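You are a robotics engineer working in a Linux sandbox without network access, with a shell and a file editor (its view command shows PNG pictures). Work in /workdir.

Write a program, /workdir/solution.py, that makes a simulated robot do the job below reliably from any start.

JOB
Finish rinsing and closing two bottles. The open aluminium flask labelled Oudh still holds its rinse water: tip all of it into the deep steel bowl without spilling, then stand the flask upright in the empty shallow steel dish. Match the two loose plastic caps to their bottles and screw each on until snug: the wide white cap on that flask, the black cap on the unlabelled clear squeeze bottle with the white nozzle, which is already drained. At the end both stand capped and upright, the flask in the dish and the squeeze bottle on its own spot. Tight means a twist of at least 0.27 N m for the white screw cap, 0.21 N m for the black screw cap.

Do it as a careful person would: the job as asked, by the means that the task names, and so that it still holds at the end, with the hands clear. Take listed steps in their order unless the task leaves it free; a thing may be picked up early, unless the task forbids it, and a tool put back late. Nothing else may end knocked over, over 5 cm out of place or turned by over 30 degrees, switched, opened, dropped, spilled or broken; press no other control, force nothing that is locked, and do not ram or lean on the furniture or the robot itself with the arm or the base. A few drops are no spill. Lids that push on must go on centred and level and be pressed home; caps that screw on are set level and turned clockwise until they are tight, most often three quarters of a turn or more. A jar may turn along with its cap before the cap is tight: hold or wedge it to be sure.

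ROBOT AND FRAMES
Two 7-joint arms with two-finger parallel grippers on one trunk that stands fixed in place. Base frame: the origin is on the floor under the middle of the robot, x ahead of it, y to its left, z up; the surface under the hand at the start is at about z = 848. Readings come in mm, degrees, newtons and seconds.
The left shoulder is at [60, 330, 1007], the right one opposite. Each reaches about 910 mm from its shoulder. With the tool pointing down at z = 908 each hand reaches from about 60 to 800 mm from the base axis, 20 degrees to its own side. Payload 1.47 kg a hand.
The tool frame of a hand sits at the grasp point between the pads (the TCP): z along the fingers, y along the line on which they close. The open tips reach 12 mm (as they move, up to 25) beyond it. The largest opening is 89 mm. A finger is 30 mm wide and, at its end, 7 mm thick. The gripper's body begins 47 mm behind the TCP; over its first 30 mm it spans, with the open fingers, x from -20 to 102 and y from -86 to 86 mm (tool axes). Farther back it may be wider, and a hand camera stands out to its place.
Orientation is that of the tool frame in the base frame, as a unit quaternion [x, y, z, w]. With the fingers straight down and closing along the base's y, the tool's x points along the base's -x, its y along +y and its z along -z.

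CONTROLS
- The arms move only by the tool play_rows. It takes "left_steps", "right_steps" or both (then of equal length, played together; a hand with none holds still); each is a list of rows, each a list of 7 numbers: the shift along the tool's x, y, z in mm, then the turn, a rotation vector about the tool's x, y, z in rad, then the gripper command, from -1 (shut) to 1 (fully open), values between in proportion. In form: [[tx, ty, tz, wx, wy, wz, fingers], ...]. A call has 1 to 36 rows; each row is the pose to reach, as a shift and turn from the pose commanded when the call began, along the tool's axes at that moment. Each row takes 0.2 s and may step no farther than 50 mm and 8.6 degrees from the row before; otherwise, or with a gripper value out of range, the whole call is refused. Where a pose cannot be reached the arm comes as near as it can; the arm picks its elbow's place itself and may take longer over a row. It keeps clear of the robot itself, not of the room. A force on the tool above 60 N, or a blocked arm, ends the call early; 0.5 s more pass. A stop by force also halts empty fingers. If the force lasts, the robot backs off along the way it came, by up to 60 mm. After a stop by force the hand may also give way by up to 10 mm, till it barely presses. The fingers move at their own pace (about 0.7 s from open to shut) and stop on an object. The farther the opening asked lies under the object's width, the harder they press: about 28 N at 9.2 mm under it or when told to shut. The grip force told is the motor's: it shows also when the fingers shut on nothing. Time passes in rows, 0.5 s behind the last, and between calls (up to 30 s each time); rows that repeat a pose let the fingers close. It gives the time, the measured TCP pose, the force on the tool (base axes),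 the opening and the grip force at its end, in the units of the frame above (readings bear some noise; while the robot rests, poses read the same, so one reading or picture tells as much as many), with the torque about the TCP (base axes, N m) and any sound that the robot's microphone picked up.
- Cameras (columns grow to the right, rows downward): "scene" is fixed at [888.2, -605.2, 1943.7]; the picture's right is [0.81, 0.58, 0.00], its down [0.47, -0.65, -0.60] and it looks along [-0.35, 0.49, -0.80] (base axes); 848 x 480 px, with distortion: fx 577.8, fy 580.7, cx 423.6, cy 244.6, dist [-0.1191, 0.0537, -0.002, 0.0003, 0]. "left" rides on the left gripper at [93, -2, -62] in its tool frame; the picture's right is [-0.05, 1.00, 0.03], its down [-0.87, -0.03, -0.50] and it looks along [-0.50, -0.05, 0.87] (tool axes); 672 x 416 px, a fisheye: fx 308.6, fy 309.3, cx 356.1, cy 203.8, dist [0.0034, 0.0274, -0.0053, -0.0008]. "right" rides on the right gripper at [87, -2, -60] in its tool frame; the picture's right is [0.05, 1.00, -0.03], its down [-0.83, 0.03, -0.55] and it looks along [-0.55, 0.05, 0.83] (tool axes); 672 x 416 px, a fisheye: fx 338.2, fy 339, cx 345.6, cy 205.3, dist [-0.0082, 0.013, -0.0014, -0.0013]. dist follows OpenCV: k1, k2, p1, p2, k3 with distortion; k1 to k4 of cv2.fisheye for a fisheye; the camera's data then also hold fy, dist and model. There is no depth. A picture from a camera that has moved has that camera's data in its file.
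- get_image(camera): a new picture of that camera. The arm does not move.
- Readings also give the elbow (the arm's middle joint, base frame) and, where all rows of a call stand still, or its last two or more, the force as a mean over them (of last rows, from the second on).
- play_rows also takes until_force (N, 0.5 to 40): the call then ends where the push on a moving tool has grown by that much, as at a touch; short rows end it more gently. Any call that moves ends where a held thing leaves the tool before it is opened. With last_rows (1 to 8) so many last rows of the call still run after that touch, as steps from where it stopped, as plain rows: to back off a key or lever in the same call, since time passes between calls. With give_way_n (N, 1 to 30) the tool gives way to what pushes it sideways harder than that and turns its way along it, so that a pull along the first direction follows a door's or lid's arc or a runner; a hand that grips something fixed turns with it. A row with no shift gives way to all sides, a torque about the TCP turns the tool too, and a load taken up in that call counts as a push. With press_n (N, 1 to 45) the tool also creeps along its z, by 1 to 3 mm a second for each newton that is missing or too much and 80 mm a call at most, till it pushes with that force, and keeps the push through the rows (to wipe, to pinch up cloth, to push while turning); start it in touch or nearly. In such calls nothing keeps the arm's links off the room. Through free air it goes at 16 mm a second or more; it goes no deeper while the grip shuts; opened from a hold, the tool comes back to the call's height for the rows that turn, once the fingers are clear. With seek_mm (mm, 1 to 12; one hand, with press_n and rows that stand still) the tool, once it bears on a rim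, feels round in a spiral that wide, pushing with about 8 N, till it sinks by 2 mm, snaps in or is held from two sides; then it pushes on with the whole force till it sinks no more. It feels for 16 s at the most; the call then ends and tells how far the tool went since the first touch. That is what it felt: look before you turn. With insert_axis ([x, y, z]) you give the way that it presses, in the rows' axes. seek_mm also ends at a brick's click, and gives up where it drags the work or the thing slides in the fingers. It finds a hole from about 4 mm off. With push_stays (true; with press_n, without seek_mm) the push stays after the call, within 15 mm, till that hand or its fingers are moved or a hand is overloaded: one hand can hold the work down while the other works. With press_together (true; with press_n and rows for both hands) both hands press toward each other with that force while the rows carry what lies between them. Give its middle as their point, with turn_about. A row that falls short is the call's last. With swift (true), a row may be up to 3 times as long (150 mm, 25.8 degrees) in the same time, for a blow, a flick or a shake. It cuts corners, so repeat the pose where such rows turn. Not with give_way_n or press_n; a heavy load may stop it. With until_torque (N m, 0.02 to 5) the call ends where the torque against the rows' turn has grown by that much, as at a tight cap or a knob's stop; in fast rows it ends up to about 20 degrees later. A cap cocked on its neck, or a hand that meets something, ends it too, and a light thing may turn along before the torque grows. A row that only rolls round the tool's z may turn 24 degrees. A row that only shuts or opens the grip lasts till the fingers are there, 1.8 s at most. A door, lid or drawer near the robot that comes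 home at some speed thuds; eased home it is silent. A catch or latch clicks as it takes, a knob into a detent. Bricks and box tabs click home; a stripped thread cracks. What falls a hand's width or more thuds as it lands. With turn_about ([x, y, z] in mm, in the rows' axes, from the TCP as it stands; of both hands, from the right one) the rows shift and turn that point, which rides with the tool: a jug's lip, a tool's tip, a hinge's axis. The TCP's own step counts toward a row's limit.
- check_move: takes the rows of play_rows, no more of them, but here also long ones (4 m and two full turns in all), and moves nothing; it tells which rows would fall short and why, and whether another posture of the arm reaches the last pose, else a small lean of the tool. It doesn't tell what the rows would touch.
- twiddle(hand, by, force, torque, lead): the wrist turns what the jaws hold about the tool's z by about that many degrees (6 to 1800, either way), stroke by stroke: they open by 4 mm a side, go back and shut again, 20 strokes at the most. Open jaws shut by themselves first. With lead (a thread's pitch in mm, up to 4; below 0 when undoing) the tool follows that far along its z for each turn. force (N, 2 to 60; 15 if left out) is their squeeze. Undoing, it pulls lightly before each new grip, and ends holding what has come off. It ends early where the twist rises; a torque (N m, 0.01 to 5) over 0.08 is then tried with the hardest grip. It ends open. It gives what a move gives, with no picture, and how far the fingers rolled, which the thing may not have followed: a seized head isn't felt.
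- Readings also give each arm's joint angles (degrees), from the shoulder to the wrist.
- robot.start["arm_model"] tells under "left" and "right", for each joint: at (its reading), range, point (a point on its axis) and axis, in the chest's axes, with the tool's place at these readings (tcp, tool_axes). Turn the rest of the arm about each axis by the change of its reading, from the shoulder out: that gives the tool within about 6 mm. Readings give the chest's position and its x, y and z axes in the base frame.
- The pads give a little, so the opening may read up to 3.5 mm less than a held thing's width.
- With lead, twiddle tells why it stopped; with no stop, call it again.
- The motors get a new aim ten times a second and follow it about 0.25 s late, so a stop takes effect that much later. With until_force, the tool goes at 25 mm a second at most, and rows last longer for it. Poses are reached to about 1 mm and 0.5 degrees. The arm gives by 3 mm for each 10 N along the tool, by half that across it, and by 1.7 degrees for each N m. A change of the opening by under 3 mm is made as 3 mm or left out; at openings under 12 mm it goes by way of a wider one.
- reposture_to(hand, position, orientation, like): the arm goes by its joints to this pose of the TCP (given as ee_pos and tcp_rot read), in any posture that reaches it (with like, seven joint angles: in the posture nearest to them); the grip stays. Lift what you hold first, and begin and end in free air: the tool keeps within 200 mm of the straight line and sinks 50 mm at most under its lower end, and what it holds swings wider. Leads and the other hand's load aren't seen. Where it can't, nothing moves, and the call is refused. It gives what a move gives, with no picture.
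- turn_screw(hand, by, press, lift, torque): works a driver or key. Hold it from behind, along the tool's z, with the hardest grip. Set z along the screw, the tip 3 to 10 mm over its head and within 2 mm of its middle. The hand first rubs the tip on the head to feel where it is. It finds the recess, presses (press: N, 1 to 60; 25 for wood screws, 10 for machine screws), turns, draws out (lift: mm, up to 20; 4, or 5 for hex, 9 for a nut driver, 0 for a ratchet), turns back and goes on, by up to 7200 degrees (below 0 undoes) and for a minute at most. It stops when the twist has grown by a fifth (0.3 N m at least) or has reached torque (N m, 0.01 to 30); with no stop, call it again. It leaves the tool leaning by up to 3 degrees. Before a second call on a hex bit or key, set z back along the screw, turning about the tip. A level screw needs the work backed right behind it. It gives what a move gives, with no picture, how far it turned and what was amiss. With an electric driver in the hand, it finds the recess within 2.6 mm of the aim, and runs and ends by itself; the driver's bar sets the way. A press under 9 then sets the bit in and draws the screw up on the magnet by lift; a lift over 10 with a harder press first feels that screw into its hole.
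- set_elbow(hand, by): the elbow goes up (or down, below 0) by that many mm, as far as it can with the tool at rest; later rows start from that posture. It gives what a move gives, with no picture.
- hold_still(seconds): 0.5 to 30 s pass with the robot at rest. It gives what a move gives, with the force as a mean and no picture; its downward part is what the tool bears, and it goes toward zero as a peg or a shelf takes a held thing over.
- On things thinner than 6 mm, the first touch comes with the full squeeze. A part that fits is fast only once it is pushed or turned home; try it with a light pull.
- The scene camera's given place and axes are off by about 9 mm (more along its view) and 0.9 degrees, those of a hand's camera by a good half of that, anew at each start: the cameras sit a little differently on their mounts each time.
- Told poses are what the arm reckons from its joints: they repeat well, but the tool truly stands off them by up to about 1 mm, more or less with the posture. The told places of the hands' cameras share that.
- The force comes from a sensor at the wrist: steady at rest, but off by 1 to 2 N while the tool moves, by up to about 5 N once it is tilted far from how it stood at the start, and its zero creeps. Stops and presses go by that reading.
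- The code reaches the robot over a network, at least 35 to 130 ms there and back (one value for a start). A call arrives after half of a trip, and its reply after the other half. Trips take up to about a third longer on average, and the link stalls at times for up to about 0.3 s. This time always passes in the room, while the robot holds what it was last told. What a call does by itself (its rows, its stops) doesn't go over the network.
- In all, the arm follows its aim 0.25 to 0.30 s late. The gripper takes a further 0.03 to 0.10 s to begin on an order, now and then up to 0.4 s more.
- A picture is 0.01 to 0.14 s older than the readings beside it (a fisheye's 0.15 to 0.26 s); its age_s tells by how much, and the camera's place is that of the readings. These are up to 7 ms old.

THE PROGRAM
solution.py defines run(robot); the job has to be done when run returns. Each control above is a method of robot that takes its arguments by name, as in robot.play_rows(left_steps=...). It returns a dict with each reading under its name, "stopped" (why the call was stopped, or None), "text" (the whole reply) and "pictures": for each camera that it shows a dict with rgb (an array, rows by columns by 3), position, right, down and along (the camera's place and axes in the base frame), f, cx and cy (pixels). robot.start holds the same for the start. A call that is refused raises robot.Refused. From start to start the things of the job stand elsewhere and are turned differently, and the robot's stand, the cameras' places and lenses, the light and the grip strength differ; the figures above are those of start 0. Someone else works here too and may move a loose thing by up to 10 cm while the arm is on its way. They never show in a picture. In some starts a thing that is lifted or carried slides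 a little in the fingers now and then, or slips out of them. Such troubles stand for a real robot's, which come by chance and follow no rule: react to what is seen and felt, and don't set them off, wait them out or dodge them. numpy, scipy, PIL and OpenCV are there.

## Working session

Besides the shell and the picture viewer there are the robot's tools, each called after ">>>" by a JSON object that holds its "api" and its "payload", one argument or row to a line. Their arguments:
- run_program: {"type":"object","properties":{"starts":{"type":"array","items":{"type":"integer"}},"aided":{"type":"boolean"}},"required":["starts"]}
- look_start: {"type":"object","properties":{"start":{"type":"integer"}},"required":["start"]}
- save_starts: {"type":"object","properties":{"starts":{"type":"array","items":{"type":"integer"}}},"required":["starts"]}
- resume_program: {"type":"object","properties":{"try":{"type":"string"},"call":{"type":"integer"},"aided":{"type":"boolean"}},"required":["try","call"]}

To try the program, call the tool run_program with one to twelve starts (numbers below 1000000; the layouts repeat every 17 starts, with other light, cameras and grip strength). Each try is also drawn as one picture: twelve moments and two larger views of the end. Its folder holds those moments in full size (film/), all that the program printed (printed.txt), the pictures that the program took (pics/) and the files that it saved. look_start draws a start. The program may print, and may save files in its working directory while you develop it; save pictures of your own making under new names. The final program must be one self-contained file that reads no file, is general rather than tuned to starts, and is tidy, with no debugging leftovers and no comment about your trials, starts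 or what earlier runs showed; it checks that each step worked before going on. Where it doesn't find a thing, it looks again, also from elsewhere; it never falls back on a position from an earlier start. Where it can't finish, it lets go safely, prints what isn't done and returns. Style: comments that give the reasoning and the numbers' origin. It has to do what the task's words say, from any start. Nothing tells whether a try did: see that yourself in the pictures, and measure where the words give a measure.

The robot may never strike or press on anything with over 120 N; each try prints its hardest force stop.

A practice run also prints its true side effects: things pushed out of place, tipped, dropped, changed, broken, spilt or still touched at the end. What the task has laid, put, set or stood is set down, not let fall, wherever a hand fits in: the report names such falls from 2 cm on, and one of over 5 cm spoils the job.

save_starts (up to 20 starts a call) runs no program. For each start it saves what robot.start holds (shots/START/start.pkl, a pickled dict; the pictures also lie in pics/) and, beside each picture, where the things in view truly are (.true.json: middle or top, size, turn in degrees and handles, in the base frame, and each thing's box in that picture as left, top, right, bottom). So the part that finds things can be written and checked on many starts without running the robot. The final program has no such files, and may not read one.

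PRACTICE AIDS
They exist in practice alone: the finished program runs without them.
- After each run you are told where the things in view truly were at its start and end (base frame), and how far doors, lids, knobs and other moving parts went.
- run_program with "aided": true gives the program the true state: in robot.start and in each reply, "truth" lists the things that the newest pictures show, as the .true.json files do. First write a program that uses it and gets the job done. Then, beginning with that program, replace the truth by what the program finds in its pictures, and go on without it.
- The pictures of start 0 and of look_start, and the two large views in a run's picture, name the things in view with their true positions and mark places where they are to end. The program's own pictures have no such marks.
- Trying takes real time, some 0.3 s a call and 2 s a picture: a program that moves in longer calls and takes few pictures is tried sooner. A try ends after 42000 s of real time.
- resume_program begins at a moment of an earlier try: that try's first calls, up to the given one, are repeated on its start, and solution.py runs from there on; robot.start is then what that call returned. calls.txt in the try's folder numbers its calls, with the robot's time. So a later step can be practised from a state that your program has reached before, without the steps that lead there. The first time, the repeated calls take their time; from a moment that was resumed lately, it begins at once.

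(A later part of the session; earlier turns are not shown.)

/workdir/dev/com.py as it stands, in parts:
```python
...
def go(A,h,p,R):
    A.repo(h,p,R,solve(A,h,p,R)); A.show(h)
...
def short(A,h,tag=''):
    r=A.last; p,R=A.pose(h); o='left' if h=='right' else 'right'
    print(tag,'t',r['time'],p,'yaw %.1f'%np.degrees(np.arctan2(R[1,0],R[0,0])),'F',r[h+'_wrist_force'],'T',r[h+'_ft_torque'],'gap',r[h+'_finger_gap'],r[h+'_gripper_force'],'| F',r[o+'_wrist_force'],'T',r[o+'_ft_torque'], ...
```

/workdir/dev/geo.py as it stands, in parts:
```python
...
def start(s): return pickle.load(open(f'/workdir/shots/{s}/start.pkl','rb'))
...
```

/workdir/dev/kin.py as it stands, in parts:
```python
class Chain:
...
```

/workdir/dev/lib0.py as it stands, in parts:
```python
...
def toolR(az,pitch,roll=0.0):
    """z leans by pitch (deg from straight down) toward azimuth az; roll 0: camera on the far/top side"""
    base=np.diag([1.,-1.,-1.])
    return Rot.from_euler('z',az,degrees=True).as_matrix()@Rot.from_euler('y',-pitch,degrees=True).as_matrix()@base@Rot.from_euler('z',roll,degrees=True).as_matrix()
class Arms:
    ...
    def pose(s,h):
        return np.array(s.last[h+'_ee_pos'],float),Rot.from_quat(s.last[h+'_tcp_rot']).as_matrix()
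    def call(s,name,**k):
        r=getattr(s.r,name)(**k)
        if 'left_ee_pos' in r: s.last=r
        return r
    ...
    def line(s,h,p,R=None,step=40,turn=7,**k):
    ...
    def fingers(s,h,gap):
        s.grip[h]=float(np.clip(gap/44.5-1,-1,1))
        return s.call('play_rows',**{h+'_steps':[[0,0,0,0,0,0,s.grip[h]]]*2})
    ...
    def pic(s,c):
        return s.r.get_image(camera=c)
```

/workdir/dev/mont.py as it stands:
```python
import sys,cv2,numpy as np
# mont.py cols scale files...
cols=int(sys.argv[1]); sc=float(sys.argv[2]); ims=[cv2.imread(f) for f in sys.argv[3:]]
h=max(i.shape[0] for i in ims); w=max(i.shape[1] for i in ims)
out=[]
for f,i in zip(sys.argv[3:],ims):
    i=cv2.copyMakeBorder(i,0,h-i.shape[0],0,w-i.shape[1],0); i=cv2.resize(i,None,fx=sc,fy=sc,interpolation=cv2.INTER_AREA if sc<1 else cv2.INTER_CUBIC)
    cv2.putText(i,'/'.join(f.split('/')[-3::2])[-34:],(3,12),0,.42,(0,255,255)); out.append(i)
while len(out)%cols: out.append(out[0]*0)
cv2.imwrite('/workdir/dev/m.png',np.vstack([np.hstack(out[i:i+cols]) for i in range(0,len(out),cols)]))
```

```bash
cd /workdir/dev; grep -v -e "555.0" -e "536.0" ../runs/008_start0/printed.txt | cut -c1-215 | head -32; python3 mont.py 4 0.7 $(ls ../runs/008_start0/pics/*.png | grep -v -e 000_ -e scene | sed -n '1,2p;4,8p;14p')
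```

```text
 t 6.8 left [420.9, -153.3, 1069.6] [0.97, -0.244, 0.0, -0.001] F [0.0, -0.4, 0.2] T [0.05, -0.01, -0.01] gap 88.8 0.0 q [53.2, 28.2, 0.1, 62.0, -0.1, 89.9, 25.1] None
cap t 17.0 [ 497.1 -194.   879.1] yaw -28.1 F [0.0, 0.1, 0.0] T [-0.02, -0.01, -0.01] gap 26.1 28.1 | F [0.1, 0.0, 0.0] T [-0.01, 0.03, -0.01] 88.8 None {}
   truth {'name': 'black screw cap', 'centre': [482.0, -180.0, 992.0], 'size': [26.0, 26.0, 26.0], 'yaw': 97.0, 'tilt': 0, 'foot_top_z': [979.0, 1006.0]}
 t 27.4 right [376.7, -228.5, 1027.5] [0.635, 0.365, 0.589, -0.341] F [-2.9, -1.4, 1.9] T [-0.24, 0.1, -0.28] gap 88.8 0.1 q [-32.0, -37.8, 3.0, 170.2, 88.6, 88.1, -132.3] None
 t 30.6 right [417.2, -159.9, 902.5] [0.633, 0.366, 0.59, -0.342] F [-2.9, -1.4, 1.9] T [-0.23, 0.11, -0.27] gap 88.8 0.0 q [-20.3, -0.3, 12.9, 164.0, 110.7, 80.0, -164.7] None
52 t 32.4 right [417.0, -159.9, 902.4] [0.634, 0.366, 0.59, -0.341] F [-3.0, -1.7, 1.9] T [-0.23, 0.11, -0.26] gap 52.1 0.1 q [-20.3, -0.3, 12.9, 164.1, 110.7, 80.0, -164.7] None
46 t 33.5 right [417.0, -159.9, 902.4] [0.634, 0.366, 0.59, -0.341] F [-3.0, -1.7, 1.7] T [-0.2, 0.09, -0.25] gap 45.9 0.1 q [-20.3, -0.3, 12.9, 164.1, 110.7, 80.0, -164.7] None
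43 t 34.5 right [417.0, -159.9, 902.5] [0.634, 0.366, 0.59, -0.341] F [-2.9, -1.8, 1.8] T [-0.21, 0.09, -0.23] gap 44.9 4.7 q [-20.3, -0.3, 12.9, 164.1, 110.7, 80.0, -164.7] None
40 t 35.6 right [417.0, -159.9, 902.5] [0.634, 0.366, 0.59, -0.341] F [-3.0, -1.8, 1.9] T [-0.21, 0.09, -0.26] gap 44.6 12.1 q [-20.3, -0.3, 12.9, 164.1, 110.7, 80.0, -164.7] None
37 t 36.5 right [417.0, -159.9, 902.5] [0.634, 0.366, 0.59, -0.341] F [-3.0, -1.9, 1.9] T [-0.22, 0.1, -0.25] gap 44.6 16.0 q [-20.3, -0.3, 12.9, 164.1, 110.7, 80.0, -164.7] None
0 t 37.5 right [417.0, -159.9, 902.5] [0.634, 0.366, 0.59, -0.341] F [-3.1, -1.7, 1.7] T [-0.19, 0.08, -0.27] gap 43.9 26.1 q [-20.3, -0.3, 12.9, 164.1, 110.7, 80.0, -164.7] None
above t 40.6 [ 420.5 -153.6  990.1] yaw 100.1 F [-0.1, 0.2, 0.2] T [-0.04, -0.02, 0.0] gap 26.1 27.6 | F [-3.1, -1.9, 1.9] T [-0.22, 0.09, -0.25] 43.9 None {}
touch t 43.5 [ 420.7 -153.1  973.3] yaw 100.1 F [-0.2, 0.5, 0.9] T [-0.03, 0.0, 0.0] gap 26.1 27.9 | F [-3.1, -1.9, 1.8] T [-0.2, 0.07, -0.27] 43.9 stopped in row 11 (left hand): the force on the tool changed by as 
   truth {'name': 'black screw cap', 'centre': [420.0, -154.0, 957.0], 'size': [26.0, 26.0, 26.0], 'yaw': -135.0, 'tilt': 0, 'foot_top_z': [944.0, 970.0]}
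turn0.0 t 45.0 [ 420.5 -152.9  973.2] yaw 80.0 F [-1.1, 1.7, 4.6] T [0.14, 0.01, 0.04] gap 26.1 28.2 | F [-1.7, -3.1, 1.8] T [-0.23, 0.14, -0.32] 43.9 None {}
turn0.1 t 46.3 [ 420.6 -152.8  973.3] yaw 60.2 F [-1.8, 2.4, 5.4] T [0.13, -0.06, 0.04] gap 26.1 28.0 | F [-2.0, -3.8, 1.7] T [-0.19, 0.12, -0.35] 43.9 None {}
turn0.2 t 47.6 [ 420.6 -152.9  970.4] yaw 40.2 F [-0.6, 1.5, 3.4] T [0.02, 0.01, 0.02] gap 26.1 28.0 | F [-3.0, -2.3, 1.7] T [-0.13, 0.09, -0.27] 43.9 None {}
turn0.3 t 49.0 [ 420.8 -153.   970.4] yaw 20.3 F [0.4, 0.8, 4.6] T [0.09, -0.01, 0.01] gap 26.1 27.6 | F [-2.5, -2.9, 1.8] T [-0.17, 0.09, -0.27] 43.9 None {}
   truth {'name': 'black screw cap', 'centre': [421.0, -154.0, 954.0], 'size': [26.0, 26.0, 26.0], 'yaw': 145.0, 'tilt': 1, 'foot_top_z': [941.0, 967.0]}
shut t 54.7 [ 420.8 -152.9  967.4] yaw 100.0 F [0.7, -0.3, 0.0] T [-0.01, 0.01, 0.0] gap 27.7 27.6 | F [-3.8, -1.4, 1.7] T [-0.18, 0.07, -0.3] 43.9 None {}
turn1.0 t 55.9 [ 421.2 -153.   966.9] yaw 91.0 F [0.1, 0.5, 0.8] T [0.03, 0.0, 0.0] gap 27.7 27.7 | F [-3.3, -2.0, 2.0] T [-0.21, 0.11, -0.28] 43.9 stopped in row 4 (left hand): the torque grew by the amount asked; 
   truth {'name': 'black screw cap', 'centre': [421.0, -156.0, 950.0], 'size': [26.0, 26.0, 26.0], 'yaw': 139.0, 'tilt': 14, 'foot_top_z': [933.0, 967.0]}
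shut t 59.2 [ 421.5 -153.2  967. ] yaw 100.3 F [0.3, 0.2, 0.0] T [-0.03, -0.01, 0.0] gap 26.4 28.1 | F [-3.3, -1.7, 1.8] T [-0.2, 0.09, -0.28] 43.9 None {}
fin0 t 60.3 [ 421.5 -153.2  967.1] yaw 96.3 F [0.3, 0.2, 0.5] T [-0.04, 0.02, 0.03] gap 26.4 28.1 | F [-3.3, -1.7, 2.1] T [-0.18, 0.08, -0.28] 43.9 None {}
   truth {'name': 'black screw cap', 'centre': [421.0, -156.0, 950.0], 'size': [26.0, 26.0, 26.0], 'yaw': 135.0, 'tilt': 13, 'foot_top_z': [934.0, 967.0]}
   truth {'name': 'plain plastic bottle', 'centre': [422.0, -153.0, 895.0], 'size': [46.0, 46.0, 92.0], 'yaw': 97.0, 'tilt': 0, 'foot_top_z': [849.0, 941.0]}
fin1 t 61.3 [ 421.8 -153.2  967.4] yaw 91.9 F [0.1, 0.9, 2.6] T [-0.05, 0.06, 0.01] gap 26.4 28.1 | F [-3.0, -2.2, 1.9] T [-0.18, 0.09, -0.26] 43.9 None {}
fin2 t 62.2 [ 421.8 -153.1  967.7] yaw 88.1 F [-0.2, 0.9, 2.9] T [-0.02, 0.03, 0.03] gap 26.4 28.0 | F [-2.8, -2.7, 1.7] T [-0.16, 0.08, -0.3] 43.9 None {}
fin3 t 63.2 [ 421.9 -152.9  968. ] yaw 84.2 F [-0.3, 0.9, 2.6] T [0.0, 0.03, 0.03] gap 26.4 28.6 | F [-2.4, -2.9, 1.8] T [-0.19, 0.11, -0.28] 43.9 None {}
   truth {'name': 'black screw cap', 'centre': [421.0, -156.0, 951.0], 'size': [26.0, 26.0, 26.0], 'yaw': 124.0, 'tilt': 11, 'foot_top_z': [935.0, 967.0]}
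   truth {'name': 'plain plastic bottle', 'centre': [422.0, -153.0, 895.0], 'size': [46.0, 46.0, 92.0], 'yaw': 97.0, 'tilt': 0, 'foot_top_z': [849.0, 941.0]}
fin4 t 64.2 [ 421.7 -152.9  968.2] yaw 80.1 F [0.2, 2.2, 3.7] T [-0.05, 0.03, -0.01] gap 26.4 27.8 | F [-2.7, -3.3, 1.9] T [-0.17, 0.08, -0.26] 43.9 None {}
```

View /workdir/dev/m.png

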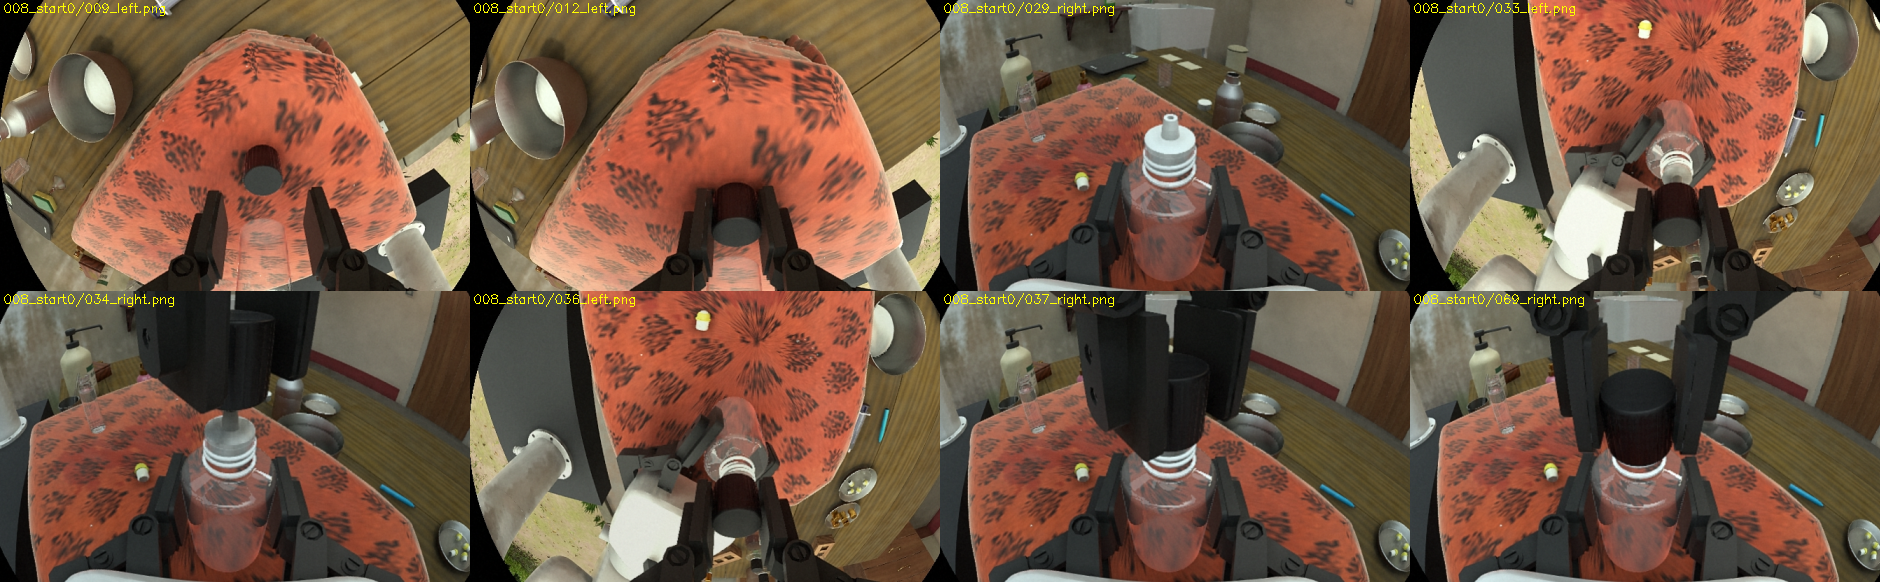

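```bash
cd /workdir/dev; grep -n " 40\.[0-9] s" ../runs/008_start0/calls.txt; cat >> com.py <<'E'
def near(r,name,p):
    for t in r.get('truth',[]):
        if t['name']==name and np.linalg.norm(np.array(t['centre'][:2])-p[:2])<60: print('   truth',name,t['centre'],t['yaw'],t['tilt'],t['foot_top_z'])
E
cat > e6.py <<'E'
def run(robot):
    A=Arms(robot); A.grip={'left':-1,'right':-1}
    F=np.array([421,-153,849.]); h='left'; o='right'
    for d in ([0,0],[1,0.5],[2.5,0],[0,-2],[-1.5,1.5],[1,0.5]):
        d=np.array([*d,0])
        A.line(h,F+d+Z*132,toolR(100,0),step=10); short(A,h,'above %s'%d)
        A.line(h,F+d+Z*100,step=2,until_force=3); short(A,h,'touch')
        for k in range(3):
            r=A.call('play_rows',left_steps=[[0,0,0,0,0,0,-1]]*2,press_n=8,seek_mm=4); short(A,h,'seek'); print('      ',r['text'].split('\n')[-1][:250])
            r=A.pic(o); near(r,'black screw cap',F); near(r,'plain plastic bottle',F)
            if A.pose(h)[0][2]<962: break
        A.line(h,A.pose(h)[0]*[1,1,0]+Z*981,step=5)
E
cat lib0.py kin.py com.py e6.py > ../solution.py
```

```text
26:26 40.6 s play_rows
27:27 40.6 s get_image
28:28 40.7 s get_image
```

>>> {"api": "resume_program", "payload": {
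  "try": "008_start0",
  "call": 26,
  "aided": true
}}

```text
start 0: the program ran to its end; ended at 324 s after 54 calls; force stops 0; side effects: musk bottle is still touched; musk bottle/cap is still touched; picture: runs/009_start0/film.png
truly, at the start (base frame, mm): aluminium flask middle [703.0, 102.0, 781.0], turned 97.0 degrees; steel wash bowl middle [639.0, -26.0, 752.0], turned 17.0 degrees; steel drip dish middle [815.0, 95.0, 728.0], turned 97.0 degrees; plain plastic bottle middle [421.0, -153.0, 895.0], turned 97.0 degrees; white nozzle middle [421.0, -153.0, 941.0], turned 97.0 degrees; roller plug middle [386.0, -66.0, 855.0], turned -37.0 degrees; roll-on bottle middle [349.0, 30.0, 882.0], turned 97.0 degrees; black screw cap middle [497.0, -194.0, 862.0], turned 97.0 degrees; oil pump middle [294.0, 441.0, 908.0], slid to -0.0 (shut 0.0, open 13.0); atomiser button middle [449.0, 311.0, 817.0], slid to -0.0 (shut 0.0, open 6.0); glass stirring rod middle [276.0, 288.0, 779.0], turned 46.0 degrees; steel tumbler middle [266.0, 278.0, 754.0], turned 46.0 degrees; rose water atomiser middle [449.0, 311.0, 762.0], turned 127.0 degrees
truly, at the end (base frame, mm): aluminium flask middle [703.0, 102.0, 781.0], turned 97.0 degrees; steel wash bowl middle [639.0, -26.0, 752.0], turned 17.0 degrees; steel drip dish middle [815.0, 95.0, 728.0], turned 97.0 degrees; plain plastic bottle middle [421.0, -153.0, 895.0], turned 98.0 degrees; black screw cap middle [421.0, -156.0, 960.0], turned -135.0 degrees; white nozzle middle [421.0, -153.0, 941.0], turned 98.0 degrees; roller plug middle [386.0, -66.0, 855.0], turned -37.0 degrees; roll-on bottle middle [349.0, 30.0, 882.0], turned 97.0 degrees; syringe plunger middle [664.0, -188.0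, 728.0], slid to -0.0 (shut 0.0, open 58.0); syringe middle [664.0, -207.0, 728.0], turned 91.0 degrees; black screw cap middle [555.0, -429.0, 813.0], turned 100.0 degrees; attar stock bottle middle [555.0, -429.0, 765.0], turned 100.0 degrees; felt pen middle [734.0, -188.0, 723.0], turned -165.0 degrees; roller plug middle [718.0, -329.0, 729.0], turned -159.0 degrees; black screw cap middle [536.0, -522.0, 813.0], turned 98.0 degrees; roller plug middle [730.0, -351.0, 729.0], turned -92.0 degrees
truly, parts that move: oil pump slides from 0 (shut) to 13 (open) mm: -0 at the start, -0 to -0 on the way, -0 at the end; atomiser button slides from 0 (shut) to 6 (open) mm: -0 at the start, -0 to -0 on the way, -0 at the end; syringe plunger slides from 0 (shut) to 58 (open) mm: -0 at the start, -0 to -0 on the way, -0 at the end
 plastic bottle [422.0, -154.0, 895.0] 98.0 0 [849.0, 941.0]
seek t 279.6 [ 422.8 -152.8  962.5] yaw 99.4 F [-2.1, 0.8, 7.9] T [0.03, 0.09, 0.0] gap 26.1 28.1 | F [-1.0, -2.9, 0.7] T [-0.26, 0.15, -0.25] 43.9 None {'the left tool went since the first touch': [0.1, 0.1, 0.0]}
       chest axes: [[1.0, 0.0, 0.0001], [0.0, 1.0, 0.0], [-0.0001, 0.0, 1.0]]
   truth black screw cap [422.0, -154.0, 946.0] -136.0 0 [933.0, 960.0]
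   truth plain plastic bottle [422.0, -154.0, 895.0] 98.0 0 [849.0, 941.0]
above [1.  0.5 0. ] t 281.8 [ 420.5 -152.6  981.2] yaw 100.0 F [0.0, 0.0, 0.3] T [-0.01, -0.01, 0.01] gap 26.1 28.2 | F [-3.1, -1.6, 2.0] T [-0.23, 0.12, -0.29] 43.9 None {}
touch t 283.5 [ 421.7 -152.7  973.2] yaw 100.1 F [-0.1, 0.0, 0.0] T [-0.01, -0.02, 0.0] gap 26.1 27.7 | F [-3.0, -1.6, 2.2] T [-0.27, 0.14, -0.28] 43.9 stopped in row 6 (left hand): the force on the tool changed by as much as was asked; the commanded pose now lies on the row's line, as far along as the tool got {}
seek t 288.8 [ 421.7 -152.3  962.8] yaw 100.0 F [0.7, -0.1, 0.7] T [-0.03, 0.0, -0.01] gap 26.1 27.7 | F [-3.8, -1.2, 1.9] T [-0.29, 0.09, -0.29] 43.9 stopped in row 2 (left hand): it sank and bears again, or is held from two sides; the commanded pose is now the measured one {'the left tool went since the first touch': [-0.4, 0.7, -7.2]}
       stopped in row 2 (left hand): it sank and bears again, or is held from two sides; the commanded pose is now the measured one
   truth black screw cap [421.0, -153.0, 947.0] -136.0 0 [933.0, 960.0]
   truth plain plastic bottle [421.0, -153.0, 895.0] 98.0 0 [849.0, 941.0]
seek t 306.0 [ 421.3 -151.9  962.8] yaw 99.7 F [-0.5, 0.0, 8.3] T [0.07, 0.09, -0.01] gap 26.1 27.5 | F [-2.9, -2.5, 1.4] T [-0.23, 0.08, -0.3] 43.9 None {'the left tool went since the first touch': [-0.4, 0.5, 0.0]}
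       chest axes: [[1.0, 0.0, 0.0001], [0.0, 1.0, 0.0], [-0.0001, 0.0, 1.0]]
   truth black screw cap [421.0, -153.0, 947.0] -136.0 0 [933.0, 960.0]
   truth plain plastic bottle [421.0, -153.0, 895.0] 98.0 0 [849.0, 941.0]
seek t 322.8 [ 422.1 -154.   962.5] yaw 99.8 F [0.1, 3.8, 7.5] T [0.07, 0.06, 0.02] gap 26.1 28.3 | F [-2.5, -4.7, 1.2] T [-0.18, 0.06, -0.35] 43.9 None {'the left tool went since the first touch': [0.7, -1.9, 0.0]}
       chest axes: [[1.0, 0.0, 0.0001], [0.0, 1.0, -0.0001], [-0.0001, 0.0001, 1.0]]
   truth black screw cap [421.0, -155.0, 946.0] -136.0 0 [933.0, 960.0]
   truth plain plastic bottle [421.0, -155.0, 895.0] 98.0 0 [849.0, 941.0]
```

```bash
cd /workdir/dev; cut -c1-260 ../runs/009_start0/printed.txt | head -34
```

```text
above [0 0 0] t 41.4 [ 421.6 -152.9  981.1] yaw 100.1 F [-0.5, 0.1, 0.6] T [-0.02, -0.07, -0.01] gap 26.1 27.4 | F [-2.9, -1.8, 1.7] T [-0.21, 0.09, -0.25] 43.9 None {}
touch t 43.1 [ 421.1 -153.1  973.3] yaw 100.1 F [0.2, 0.0, 0.5] T [0.03, 0.04, 0.0] gap 26.1 28.2 | F [-3.0, -1.8, 1.6] T [-0.19, 0.08, -0.25] 43.9 stopped in row 6 (left hand): the force on the tool changed by as much as was asked; the commanded pose now lies
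seek t 60.5 [ 421.7 -152.6  963.1] yaw 100.0 F [0.2, 0.1, 1.1] T [-0.01, 0.0, 0.0] gap 26.1 27.5 | F [-3.7, -2.1, 2.2] T [-0.23, 0.05, -0.25] 43.9 stopped in row 2 (left hand): it sank and bears again, or is held from two sides; the commanded pose is now the m
       stopped in row 2 (left hand): it sank and bears again, or is held from two sides; the commanded pose is now the measured one
   truth black screw cap [421.0, -153.0, 947.0] -135.0 0 [933.0, 960.0]
   truth plain plastic bottle [421.0, -153.0, 895.0] 97.0 0 [849.0, 941.0]
seek t 77.7 [ 422.  -152.6  963. ] yaw 98.9 F [-1.5, 0.8, 8.3] T [0.16, 0.18, -0.01] gap 26.1 28.2 | F [-1.7, -2.8, 1.9] T [-0.28, 0.19, -0.24] 43.9 None {'the left tool went since the first touch': [0.1, 0.1, 0.0]}
       chest axes: [[1.0, 0.0, 0.0001], [0.0, 1.0, -0.0001], [-0.0001, 0.0001, 1.0]]
   truth black screw cap [421.0, -153.0, 946.0] -136.0 0 [933.0, 960.0]
   truth plain plastic bottle [421.0, -153.0, 895.0] 97.0 0 [849.0, 941.0]
seek t 94.5 [ 421.3 -151.7  963. ] yaw 100.7 F [0.7, -2.2, 8.1] T [-0.03, 0.16, -0.03] gap 26.1 28.3 | F [-4.0, -0.1, 1.9] T [-0.27, 0.05, -0.2] 43.9 None {'the left tool went since the first touch': [-0.8, 0.7, 0.0]}
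       chest axes: [[1.0, 0.0, 0.0001], [0.0, 1.0, 0.0], [-0.0001, 0.0, 1.0]]
   truth black screw cap [420.0, -152.0, 947.0] -135.0 0 [933.0, 960.0]
   truth plain plastic bottle [421.0, -153.0, 895.0] 97.0 0 [849.0, 941.0]
above [1.  0.5 0. ] t 96.7 [ 421.5 -153.1  980.4] yaw 99.7 F [0.1, 0.2, -0.2] T [-0.03, 0.0, 0.0] gap 26.1 27.9 | F [-2.9, -1.5, 1.8] T [-0.21, 0.1, -0.26] 43.9 None {}
touch t 98.9 [ 421.8 -153.2  970.2] yaw 99.7 F [-0.2, 0.1, 0.3] T [0.0, -0.03, 0.0] gap 26.1 28.0 | F [-2.9, -1.6, 2.0] T [-0.23, 0.12, -0.25] 43.9 stopped in row 8 (left hand): the force on the tool changed by as much as was asked; the commanded pose now lies
seek t 104.1 [ 422.6 -151.8  963. ] yaw 99.6 F [0.0, -0.7, 0.4] T [0.0, -0.01, 0.0] gap 26.1 28.6 | F [-3.0, -1.5, 2.6] T [-0.27, 0.12, -0.26] 43.9 stopped in row 2 (left hand): it sank and bears again, or is held from two sides; the commanded pose is now the 
       stopped in row 2 (left hand): it sank and bears again, or is held from two sides; the commanded pose is now the measured one
   truth black screw cap [422.0, -152.0, 947.0] -136.0 0 [933.0, 960.0]
   truth plain plastic bottle [422.0, -152.0, 895.0] 97.0 0 [849.0, 941.0]
seek t 121.3 [ 422.5 -151.9  962.9] yaw 98.6 F [-1.0, -1.0, 8.3] T [0.03, 0.0, -0.02] gap 26.1 28.2 | F [-1.9, -2.3, 1.9] T [-0.23, 0.1, -0.23] 43.9 None {'the left tool went since the first touch': [-0.1, 0.1, 0.0]}
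       chest axes: [[1.0, 0.0, 0.0001], [0.0, 1.0, 0.0], [-0.0001, 0.0, 1.0]]
   truth black screw cap [422.0, -153.0, 947.0] -137.0 0 [933.0, 960.0]
   truth plain plastic bottle [422.0, -153.0, 895.0] 97.0 0 [849.0, 941.0]
seek t 138.1 [ 421.1 -150.5  963. ] yaw 99.4 F [2.7, -2.5, 8.1] T [0.03, 0.01, -0.01] gap 26.1 28.1 | F [-5.6, 0.4, 2.5] T [-0.3, 0.01, -0.2] 43.9 None {'the left tool went since the first touch': [-1.3, 1.1, 0.0]}
       chest axes: [[1.0, 0.0, 0.0001], [0.0, 1.0, 0.0], [-0.0001, 0.0, 1.0]]
   truth black screw cap [420.0, -151.0, 947.0] -136.0 0 [933.0, 960.0]
   truth plain plastic bottle [421.0, -152.0, 895.0] 98.0 0 [849.0, 941.0]
above [2.5 0.  0. ] t 140.3 [ 422.2 -152.1  979.6] yaw 100.0 F [-0.3, 0.0, -0.3] T [0.01, -0.03, 0.01] gap 26.1 28.2 | F [-2.9, -1.6, 1.9] T [-0.22, 0.11, -0.27] 43.9 None {}
touch t 142.4 [ 422.9 -153.   970.1] yaw 100.0 F [-0.3, 0.1, 0.5] T [0.0, -0.03, 0.01] gap 26.1 27.9 | F [-2.9, -1.6, 2.0] T [-0.22, 0.12, -0.28] 43.9 stopped in row 8 (left hand): the force on the tool changed by as much as was asked; the commanded pose now l
seek t 150.7 [ 423.3 -151.3  963. ] yaw 100.0 F [0.0, -0.2, 0.7] T [-0.04, -0.06, 0.02] gap 26.1 28.0 | F [-3.2, -1.2, 2.3] T [-0.24, 0.1, -0.29] 43.9 stopped in row 2 (left hand): it sank and bears again, or is held from two sides; the commanded pose is now t
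       stopped in row 2 (left hand): it sank and bears again, or is held from two sides; the commanded pose is now the measured one
   truth black screw cap [422.0, -152.0, 947.0] -135.0 0 [933.0, 960.0]
   truth plain plastic bottle [422.0, -152.0, 895.0] 97.0 0 [849.0, 941.0]
```

```bash
cd /workdir/dev; grep -E "^(above|touch|seek)" ../runs/009_start0/printed.txt | sed -e 's/yaw.*43.9//' | cut -c1-90 | tail -18; grep -A1 -E "^seek" ../runs/009_start0/printed.txt | grep -o "went since.*" | tr '\n' ' '
```

```text
seek t 150.7 [ 423.3 -151.3  963. ]  stopped in row 2 (left hand): it sank and bears again
seek t 167.9 [ 423.2 -153.3  962.9]  None {'the left tool went since the first touch': [-0
seek t 184.7 [ 421.7 -152.   963.1]  None {'the left tool went since the first touch': [-1
above [ 0 -2  0] t 187.0 [ 417.9 -156.4  981.9]  None {}
touch t 188.9 [ 419.6 -156.4  973.1]  stopped in row 7 (left hand): the force on the tool 
seek t 206.0 [ 424.4 -151.3  969.9]  None {'the left tool went since the first touch': [4.
seek t 210.1 [ 422.7 -152.1  963.1]  stopped in row 2 (left hand): it sank and bears again
seek t 227.3 [ 422.9 -152.2  963. ]  None {'the left tool went since the first touch': [0.
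above [-1.5  1.5  0. ] t 229.5 [ 418.4 -151.   980. ]  None {}
touch t 231.2 [ 419.1 -151.8  973.1]  stopped in row 6 (left hand): the force on the tool 
seek t 245.5 [ 422.2 -152.7  962.9]  stopped in row 2 (left hand): it sank and bears again
seek t 262.8 [ 422.5 -152.8  962.8]  None {'the left tool went since the first touch': [0.
seek t 279.6 [ 422.8 -152.8  962.5]  None {'the left tool went since the first touch': [0.
above [1.  0.5 0. ] t 281.8 [ 420.5 -152.6  981.2]  None {}
touch t 283.5 [ 421.7 -152.7  973.2]  stopped in row 6 (left hand): the force on the tool 
seek t 288.8 [ 421.7 -152.3  962.8]  stopped in row 2 (left hand): it sank and bears again
seek t 306.0 [ 421.3 -151.9  962.8]  None {'the left tool went since the first touch': [-0
seek t 322.8 [ 422.1 -154.   962.5]  None {'the left tool went since the first touch': [0.
went since the first touch': [0.5, 0.7, -10.2]} went since the first touch': [0.1, 0.1, 0.0]} went since the first touch': [-0.8, 0.7, 0.0]} went since the first touch': [0.6, 1.8, -7.2]} went since the first touch': [-0.1, 0.1, 0.0]} went since the first touch': [-1.3, 1.1, 0.0]} went since the first touch': [0.2, 1.9, -7.1]} went since the first touch': [-0.1, -1.7, 0.0]} went since the first touch': [-1.7, 1.6, 0.1]} went since the first touch': [4.8, 5.2, -3.0]} went since the first touch': [-1.5, -0.9, -7.1]} went since the first touch': [0.0, 0.2, 0.0]} went since the first touch': [2.8, -0.6, -10.2]} went since the first touch': [0.1, 0.0, 0.0]} went since the first touch': [0.1, 0.1, 0.0]} went since the first touch': [-0.4, 0.7, -7.2]} went since the first touch': [-0.4, 0.5, 0.0]} went since the first touch': [0.7, -1.9, 0.0]} 
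```

```bash
cd /workdir/dev; grep " 104\.[0-9] s" ../runs/009_start0/calls.txt; cat > e7.py <<'E'
def mini(A,h,tag):
    r=A.last; p,R=A.pose(h); print(tag,p,'yaw %.1f'%np.degrees(np.arctan2(R[1,0],R[0,0])),r[h+'_wrist_force'],r[h+'_ft_torque'],r[h+'_finger_gap'],(r['stopped'] or '')[:50],{k:v for k,v in r.items() if not k.startswith(('left','right','chest','text','time','stopped','pictures','truth'))})
def run(robot):
    A=Arms(robot); A.grip={'left':-1,'right':-1}
    F=np.array([421,-153,849.]); h='left'; o='right'
    for k in range(7):
        r=A.call('play_rows',**{h+'_steps':[[0,0,0,0,0,float(np.radians(5*i)),-1] for i in range(1,17)]},press_n=4,until_torque=0.1); mini(A,h,f'turn{k}')
        near(A.pic(o),'black screw cap',F)
        z=A.pose(h)[0]
        A.fingers(h,36); A.line(h,z,toolR(100,0)); A.fingers(h,0); mini(A,h,'shut')
        if r['stopped']: break
    for j in range(20):
        r=A.call('play_rows',**{h+'_steps':[[0,0,0,0,0,float(np.radians(4)),-1]]*3}); mini(A,h,f'fin{j}')
        if j%4==3:
            r=A.pic(o); near(r,'black screw cap',F); near(r,'plain plastic bottle',F)
    A.fingers(h,50); p,R=A.pose(h); A.line(h,p+Z*80); A.pic(o); A.pic(h)
    A.fingers(o,89); p,R=A.pose(o); A.line(o,p-R[:,2]*80); A.pic(o)
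E
cat lib0.py kin.py com.py e7.py > ../solution.py
```

```text
38 104.1 s play_rows
39 104.2 s get_image
```

>>> {"api": "resume_program", "payload": {
  "try": "009_start0",
  "call": 38,
  "aided": true
}}

```text
start 0: the program ran to its end; ended at 186 s after 62 calls; force stops 0; side effects: none; picture: runs/010_start0/film.png
truly, at the start (base frame, mm): aluminium flask middle [703.0, 102.0, 781.0], turned 97.0 degrees; steel wash bowl middle [639.0, -26.0, 752.0], turned 17.0 degrees; steel drip dish middle [815.0, 95.0, 728.0], turned 97.0 degrees; plain plastic bottle middle [421.0, -153.0, 895.0], turned 97.0 degrees; white nozzle middle [421.0, -153.0, 941.0], turned 97.0 degrees; roller plug middle [386.0, -66.0, 855.0], turned -37.0 degrees; roll-on bottle middle [349.0, 30.0, 882.0], turned 97.0 degrees; black screw cap middle [497.0, -194.0, 862.0], turned 97.0 degrees; oil pump middle [294.0, 441.0, 908.0], slid to -0.0 (shut 0.0, open 13.0); atomiser button middle [449.0, 311.0, 817.0], slid to -0.0 (shut 0.0, open 6.0); glass stirring rod middle [276.0, 288.0, 779.0], turned 46.0 degrees; steel tumbler middle [266.0, 278.0, 754.0], turned 46.0 degrees; rose water atomiser middle [449.0, 311.0, 762.0], turned 127.0 degrees
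truly, at the end (base frame, mm): aluminium flask middle [703.0, 102.0, 781.0], turned 97.0 degrees; steel wash bowl middle [639.0, -26.0, 752.0], turned 17.0 degrees; steel drip dish middle [815.0, 95.0, 728.0], turned 97.0 degrees; plain plastic bottle middle [421.0, -153.0, 895.0], turned 97.0 degrees; black screw cap middle [421.0, -153.0, 943.0], turned 134.0 degrees; roller plug middle [386.0, -66.0, 855.0], turned -37.0 degrees; roll-on bottle middle [349.0, 30.0, 882.0], turned 97.0 degrees; black screw cap middle [555.0, -429.0, 813.0], turned 100.0 degrees; attar stock bottle middle [555.0, -429.0, 765.0], turned 100.0 degrees; syringe middle [664.0, -207.0, 728.0], turned 91.0 degrees; syringe plunger middle [664.0, -188.0, 728.0], slid to -0.0 (shut 0.0, open 58.0); black screw cap middle [536.0, -522.0, 813.0], turned 98.0 degrees; attar stock bottle middle [536.0, -522.0, 765.0], turned 98.0 degrees; roller plug middle [718.0, -329.0, 729.0], turned -159.0 degrees; felt pen middle [734.0, -188.0, 723.0], turned -165.0 degrees; roller plug middle [730.0, -351.0, 729.0], turned -92.0 degrees
truly, parts that move: oil pump slides from 0 (shut) to 13 (open) mm: -0 at the start, -0 to -0 on the way, -0 at the end; atomiser button slides from 0 (shut) to 6 (open) mm: -0 at the start, -0 to -0 on the way, -0 at the end; syringe plunger slides from 0 (shut) to 58 (open) mm: -0 at the start, -0 to -0 on the way, -0 at the end
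.0, 943.0] 143.0 0 [930.0, 956.0]
shut [ 422.2 -152.3  954.7] yaw 100.1 [0.8, 0.1, -0.1] [-0.03, -0.02, 0.01] 25.7  {}
fin0 [ 422.1 -152.6  954.7] yaw 96.1 [0.7, 0.6, -0.1] [-0.02, -0.05, 0.11] 25.7  {}
fin1 [ 422.3 -152.5  954.6] yaw 92.3 [0.4, 0.4, 0.0] [-0.01, -0.03, 0.1] 25.7  {}
fin2 [ 422.2 -152.6  954.7] yaw 89.8 [1.6, -1.2, 0.1] [-0.08, -0.05, 0.86] 25.7  {}
fin3 [ 422.4 -152.2  954.6] yaw 85.2 [1.2, 1.2, -0.2] [-0.03, -0.04, 0.71] 26.1  {}
   truth black screw cap [421.0, -154.0, 943.0] 133.0 0 [930.0, 956.0]
   truth plain plastic bottle [421.0, -154.0, 895.0] 96.0 0 [849.0, 941.0]
fin4 [ 422.2 -151.9  954.7] yaw 81.2 [1.7, 1.9, -0.2] [-0.01, -0.03, 0.75] 26.1  {}
fin5 [ 421.9 -152.3  954.7] yaw 77.3 [2.0, 1.0, 0.1] [0.03, -0.02, 0.59] 26.1  {}
fin6 [ 422.2 -152.   954.8] yaw 73.2 [2.3, 2.4, 0.2] [0.01, -0.03, 0.6] 26.1  {}
fin7 [ 423.  -151.5  954.8] yaw 69.0 [1.9, 3.3, 0.7] [0.03, -0.03, 0.53] 25.7  {}
   truth black screw cap [421.0, -155.0, 943.0] 133.0 0 [930.0, 956.0]
   truth plain plastic bottle [421.0, -155.0, 895.0] 96.0 0 [849.0, 941.0]
fin8 [ 422.9 -151.2  955.1] yaw 65.1 [2.5, 3.6, 0.5] [0.01, -0.03, 0.48] 25.1  {}
fin9 [ 422.7 -151.4  955.1] yaw 61.4 [3.0, 1.9, -0.1] [0.07, -0.02, 0.72] 25.1  {}
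fin10 [ 423.2 -151.9  954.8] yaw 57.8 [2.8, 2.1, 0.2] [-0.03, 0.02, 0.98] 25.1  {}
fin11 [ 423.6 -151.4  954.8] yaw 53.5 [3.0, 1.9, 0.0] [0.01, 0.04, 0.82] 25.7  {}
   truth black screw cap [421.0, -155.0, 943.0] 132.0 0 [930.0, 956.0]
   truth plain plastic bottle [421.0, -155.0, 895.0] 96.0 0 [849.0, 941.0]
fin12 [ 423.1 -151.8  954.8] yaw 49.2 [2.2, 1.9, -0.1] [0.0, -0.06, 0.7] 26.1  {}
fin13 [ 423.4 -151.6  954.9] yaw 45.5 [3.1, 2.0, 0.0] [0.05, -0.02, 0.72] 26.1  {}
fin14 [ 423.  -152.1  954.9] yaw 41.1 [2.2, 1.5, 0.1] [-0.04, -0.1, 0.68] 26.1  {}
fin15 [ 423.5 -151.6  954.9] yaw 37.1 [2.8, 2.4, 1.0] [0.07, -0.05, 0.61] 26.1  {}
   truth black screw cap [421.0, -154.0, 943.0] 133.0 0 [930.0, 956.0]
   truth plain plastic bottle [421.0, -154.0, 895.0] 96.0 0 [849.0, 941.0]
fin16 [ 422.8 -152.3  955. ] yaw 32.8 [2.1, 2.5, 1.4] [0.0, 0.0, 0.48] 25.7  {}
fin17 [ 423.3 -151.9  955.1] yaw 28.8 [3.3, 2.6, 1.2] [0.04, 0.02, 0.48] 25.1  {}
fin18 [ 423.  -152.1  955.1] yaw 25.4 [3.1, 0.6, 0.7] [-0.01, 0.03, 0.75] 25.1  {}
fin19 [ 423.1 -152.1  955.1] yaw 21.9 [2.6, -0.1, 0.5] [-0.02, 0.0, 1.0] 25.1  {}
   truth black screw cap [421.0, -154.0, 943.0] 132.0 0 [930.0, 956.0]
   truth plain plastic bottle [421.0, -154.0, 895.0] 95.0 0 [849.0, 941.0]
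```

```bash
cd /workdir/dev; cut -c1-170 ../runs/010_start0/printed.txt | head -26
```

```text
turn0 [ 422.  -151.9  962.4] yaw 19.6 [-0.5, 0.7, 3.0] [0.14, 0.04, 0.02] 26.1  {}
   truth black screw cap [422.0, -153.0, 946.0] 144.0 0 [933.0, 959.0]
shut [ 422.2 -151.4  962.1] yaw 99.8 [0.1, -0.1, 0.1] [-0.02, 0.0, 0.0] 26.1  {}
turn1 [ 422.4 -151.6  961.7] yaw 20.0 [-1.0, 1.1, 3.8] [-0.04, 0.04, 0.01] 26.1  {}
   truth black screw cap [422.0, -153.0, 945.0] 64.0 0 [932.0, 958.0]
shut [ 422.1 -151.2  962. ] yaw 100.1 [-0.4, -0.2, 0.0] [0.02, -0.04, 0.0] 25.1  {}
turn2 [ 422.6 -151.5  961.2] yaw 20.0 [-1.1, 1.3, 4.4] [0.1, 0.06, 0.01] 25.1  {}
   truth black screw cap [421.0, -153.0, 944.0] -16.0 0 [931.0, 958.0]
shut [ 422.1 -151.6  958.4] yaw 100.1 [0.3, 0.1, -0.1] [-0.02, -0.01, 0.01] 25.7  {}
turn3 [ 422.7 -151.7  957.8] yaw 20.1 [-0.3, 0.9, 3.8] [-0.02, 0.1, 0.01] 25.7  {}
   truth black screw cap [422.0, -153.0, 944.0] -95.0 0 [931.0, 957.0]
shut [ 422.3 -152.2  955.6] yaw 99.7 [0.2, 0.1, 0.3] [-0.06, -0.03, 0.0] 26.1  {}
turn4 [ 421.5 -152.1  954.7] yaw 19.6 [-0.9, 1.6, 3.4] [-0.07, 0.16, 0.01] 26.1  {}
   truth black screw cap [421.0, -153.0, 943.0] -176.0 0 [930.0, 956.0]
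shut [ 421.9 -152.4  954.9] yaw 100.4 [2.0, 0.2, 0.3] [-0.04, -0.02, 0.0] 26.1  {}
turn5 [ 421.5 -152.5  954.5] yaw 59.1 [0.3, 0.8, 0.0] [-0.04, -0.04, -0.08] 26.1 stopped in row 9 (left hand): the torque grew by t {}
   truth black screw cap [421.0, -153.0, 943.0] 143.0 0 [930.0, 956.0]
shut [ 422.2 -152.3  954.7] yaw 100.1 [0.8, 0.1, -0.1] [-0.03, -0.02, 0.01] 25.7  {}
fin0 [ 422.1 -152.6  954.7] yaw 96.1 [0.7, 0.6, -0.1] [-0.02, -0.05, 0.11] 25.7  {}
fin1 [ 422.3 -152.5  954.6] yaw 92.3 [0.4, 0.4, 0.0] [-0.01, -0.03, 0.1] 25.7  {}
fin2 [ 422.2 -152.6  954.7] yaw 89.8 [1.6, -1.2, 0.1] [-0.08, -0.05, 0.86] 25.7  {}
fin3 [ 422.4 -152.2  954.6] yaw 85.2 [1.2, 1.2, -0.2] [-0.03, -0.04, 0.71] 26.1  {}
   truth black screw cap [421.0, -154.0, 943.0] 133.0 0 [930.0, 956.0]
   truth plain plastic bottle [421.0, -154.0, 895.0] 96.0 0 [849.0, 941.0]
fin4 [ 422.2 -151.9  954.7] yaw 81.2 [1.7, 1.9, -0.2] [-0.01, -0.03, 0.75] 26.1  {}
fin5 [ 421.9 -152.3  954.7] yaw 77.3 [2.0, 1.0, 0.1] [0.03, -0.02, 0.59] 26.1  {}
```

```bash
cd /workdir/dev; sed -n '1,2p' e7.py >> com.py; cat > e8.py <<'E'
def run(robot):
    A=Arms(robot); A.ch={h:Chain(robot.start,h) for h in ('left','right')}
    T={t['name']:t for t in robot.start['truth']}
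    foot=lambda n: np.array([*T[n]['centre'][:2],T[n]['foot_top_z'][0]])
    F=foot('aluminium flask'); D=foot('steel drip dish'); S=foot('plain plastic bottle'); h='right'
    A.line('left',[350,350,1150])
    if F[0]<620:
        go(A,h,F+Z*220,toolR(-30,0)); A.fingers(h,50); A.line(h,F+Z*131,step=15); A.fingers(h,0); A.line(h,F+Z*170); A.line(h,D+Z*170); A.line(h,D+Z*120,step=2,until_force=3); P=D;name='aluminium flask'
    else:
        go(A,h,S+Z*220,toolR(-30,0)); A.fingers(h,40); A.line(h,S+Z*106,step=15); A.fingers(h,0); P=S;name='plain plastic bottle'
    for n in (10,20,30):
        A.call('play_rows',right_steps=[[0,0,0,0,0,0,-1]]*8,press_n=n)
        r=A.call('play_rows',right_steps=[[0,0,0,0,0,float(np.radians(i)),-1] for i in range(1,7)],press_n=n); mini(A,h,str(n))
    r=A.pic(h); near(r,name,P); near(r,'steel drip dish',P)
    A.fingers(h,60); A.line(h,P+Z*220)
E
cat lib0.py kin.py com.py e8.py > ../solution.py
```

```text
(no output)
```

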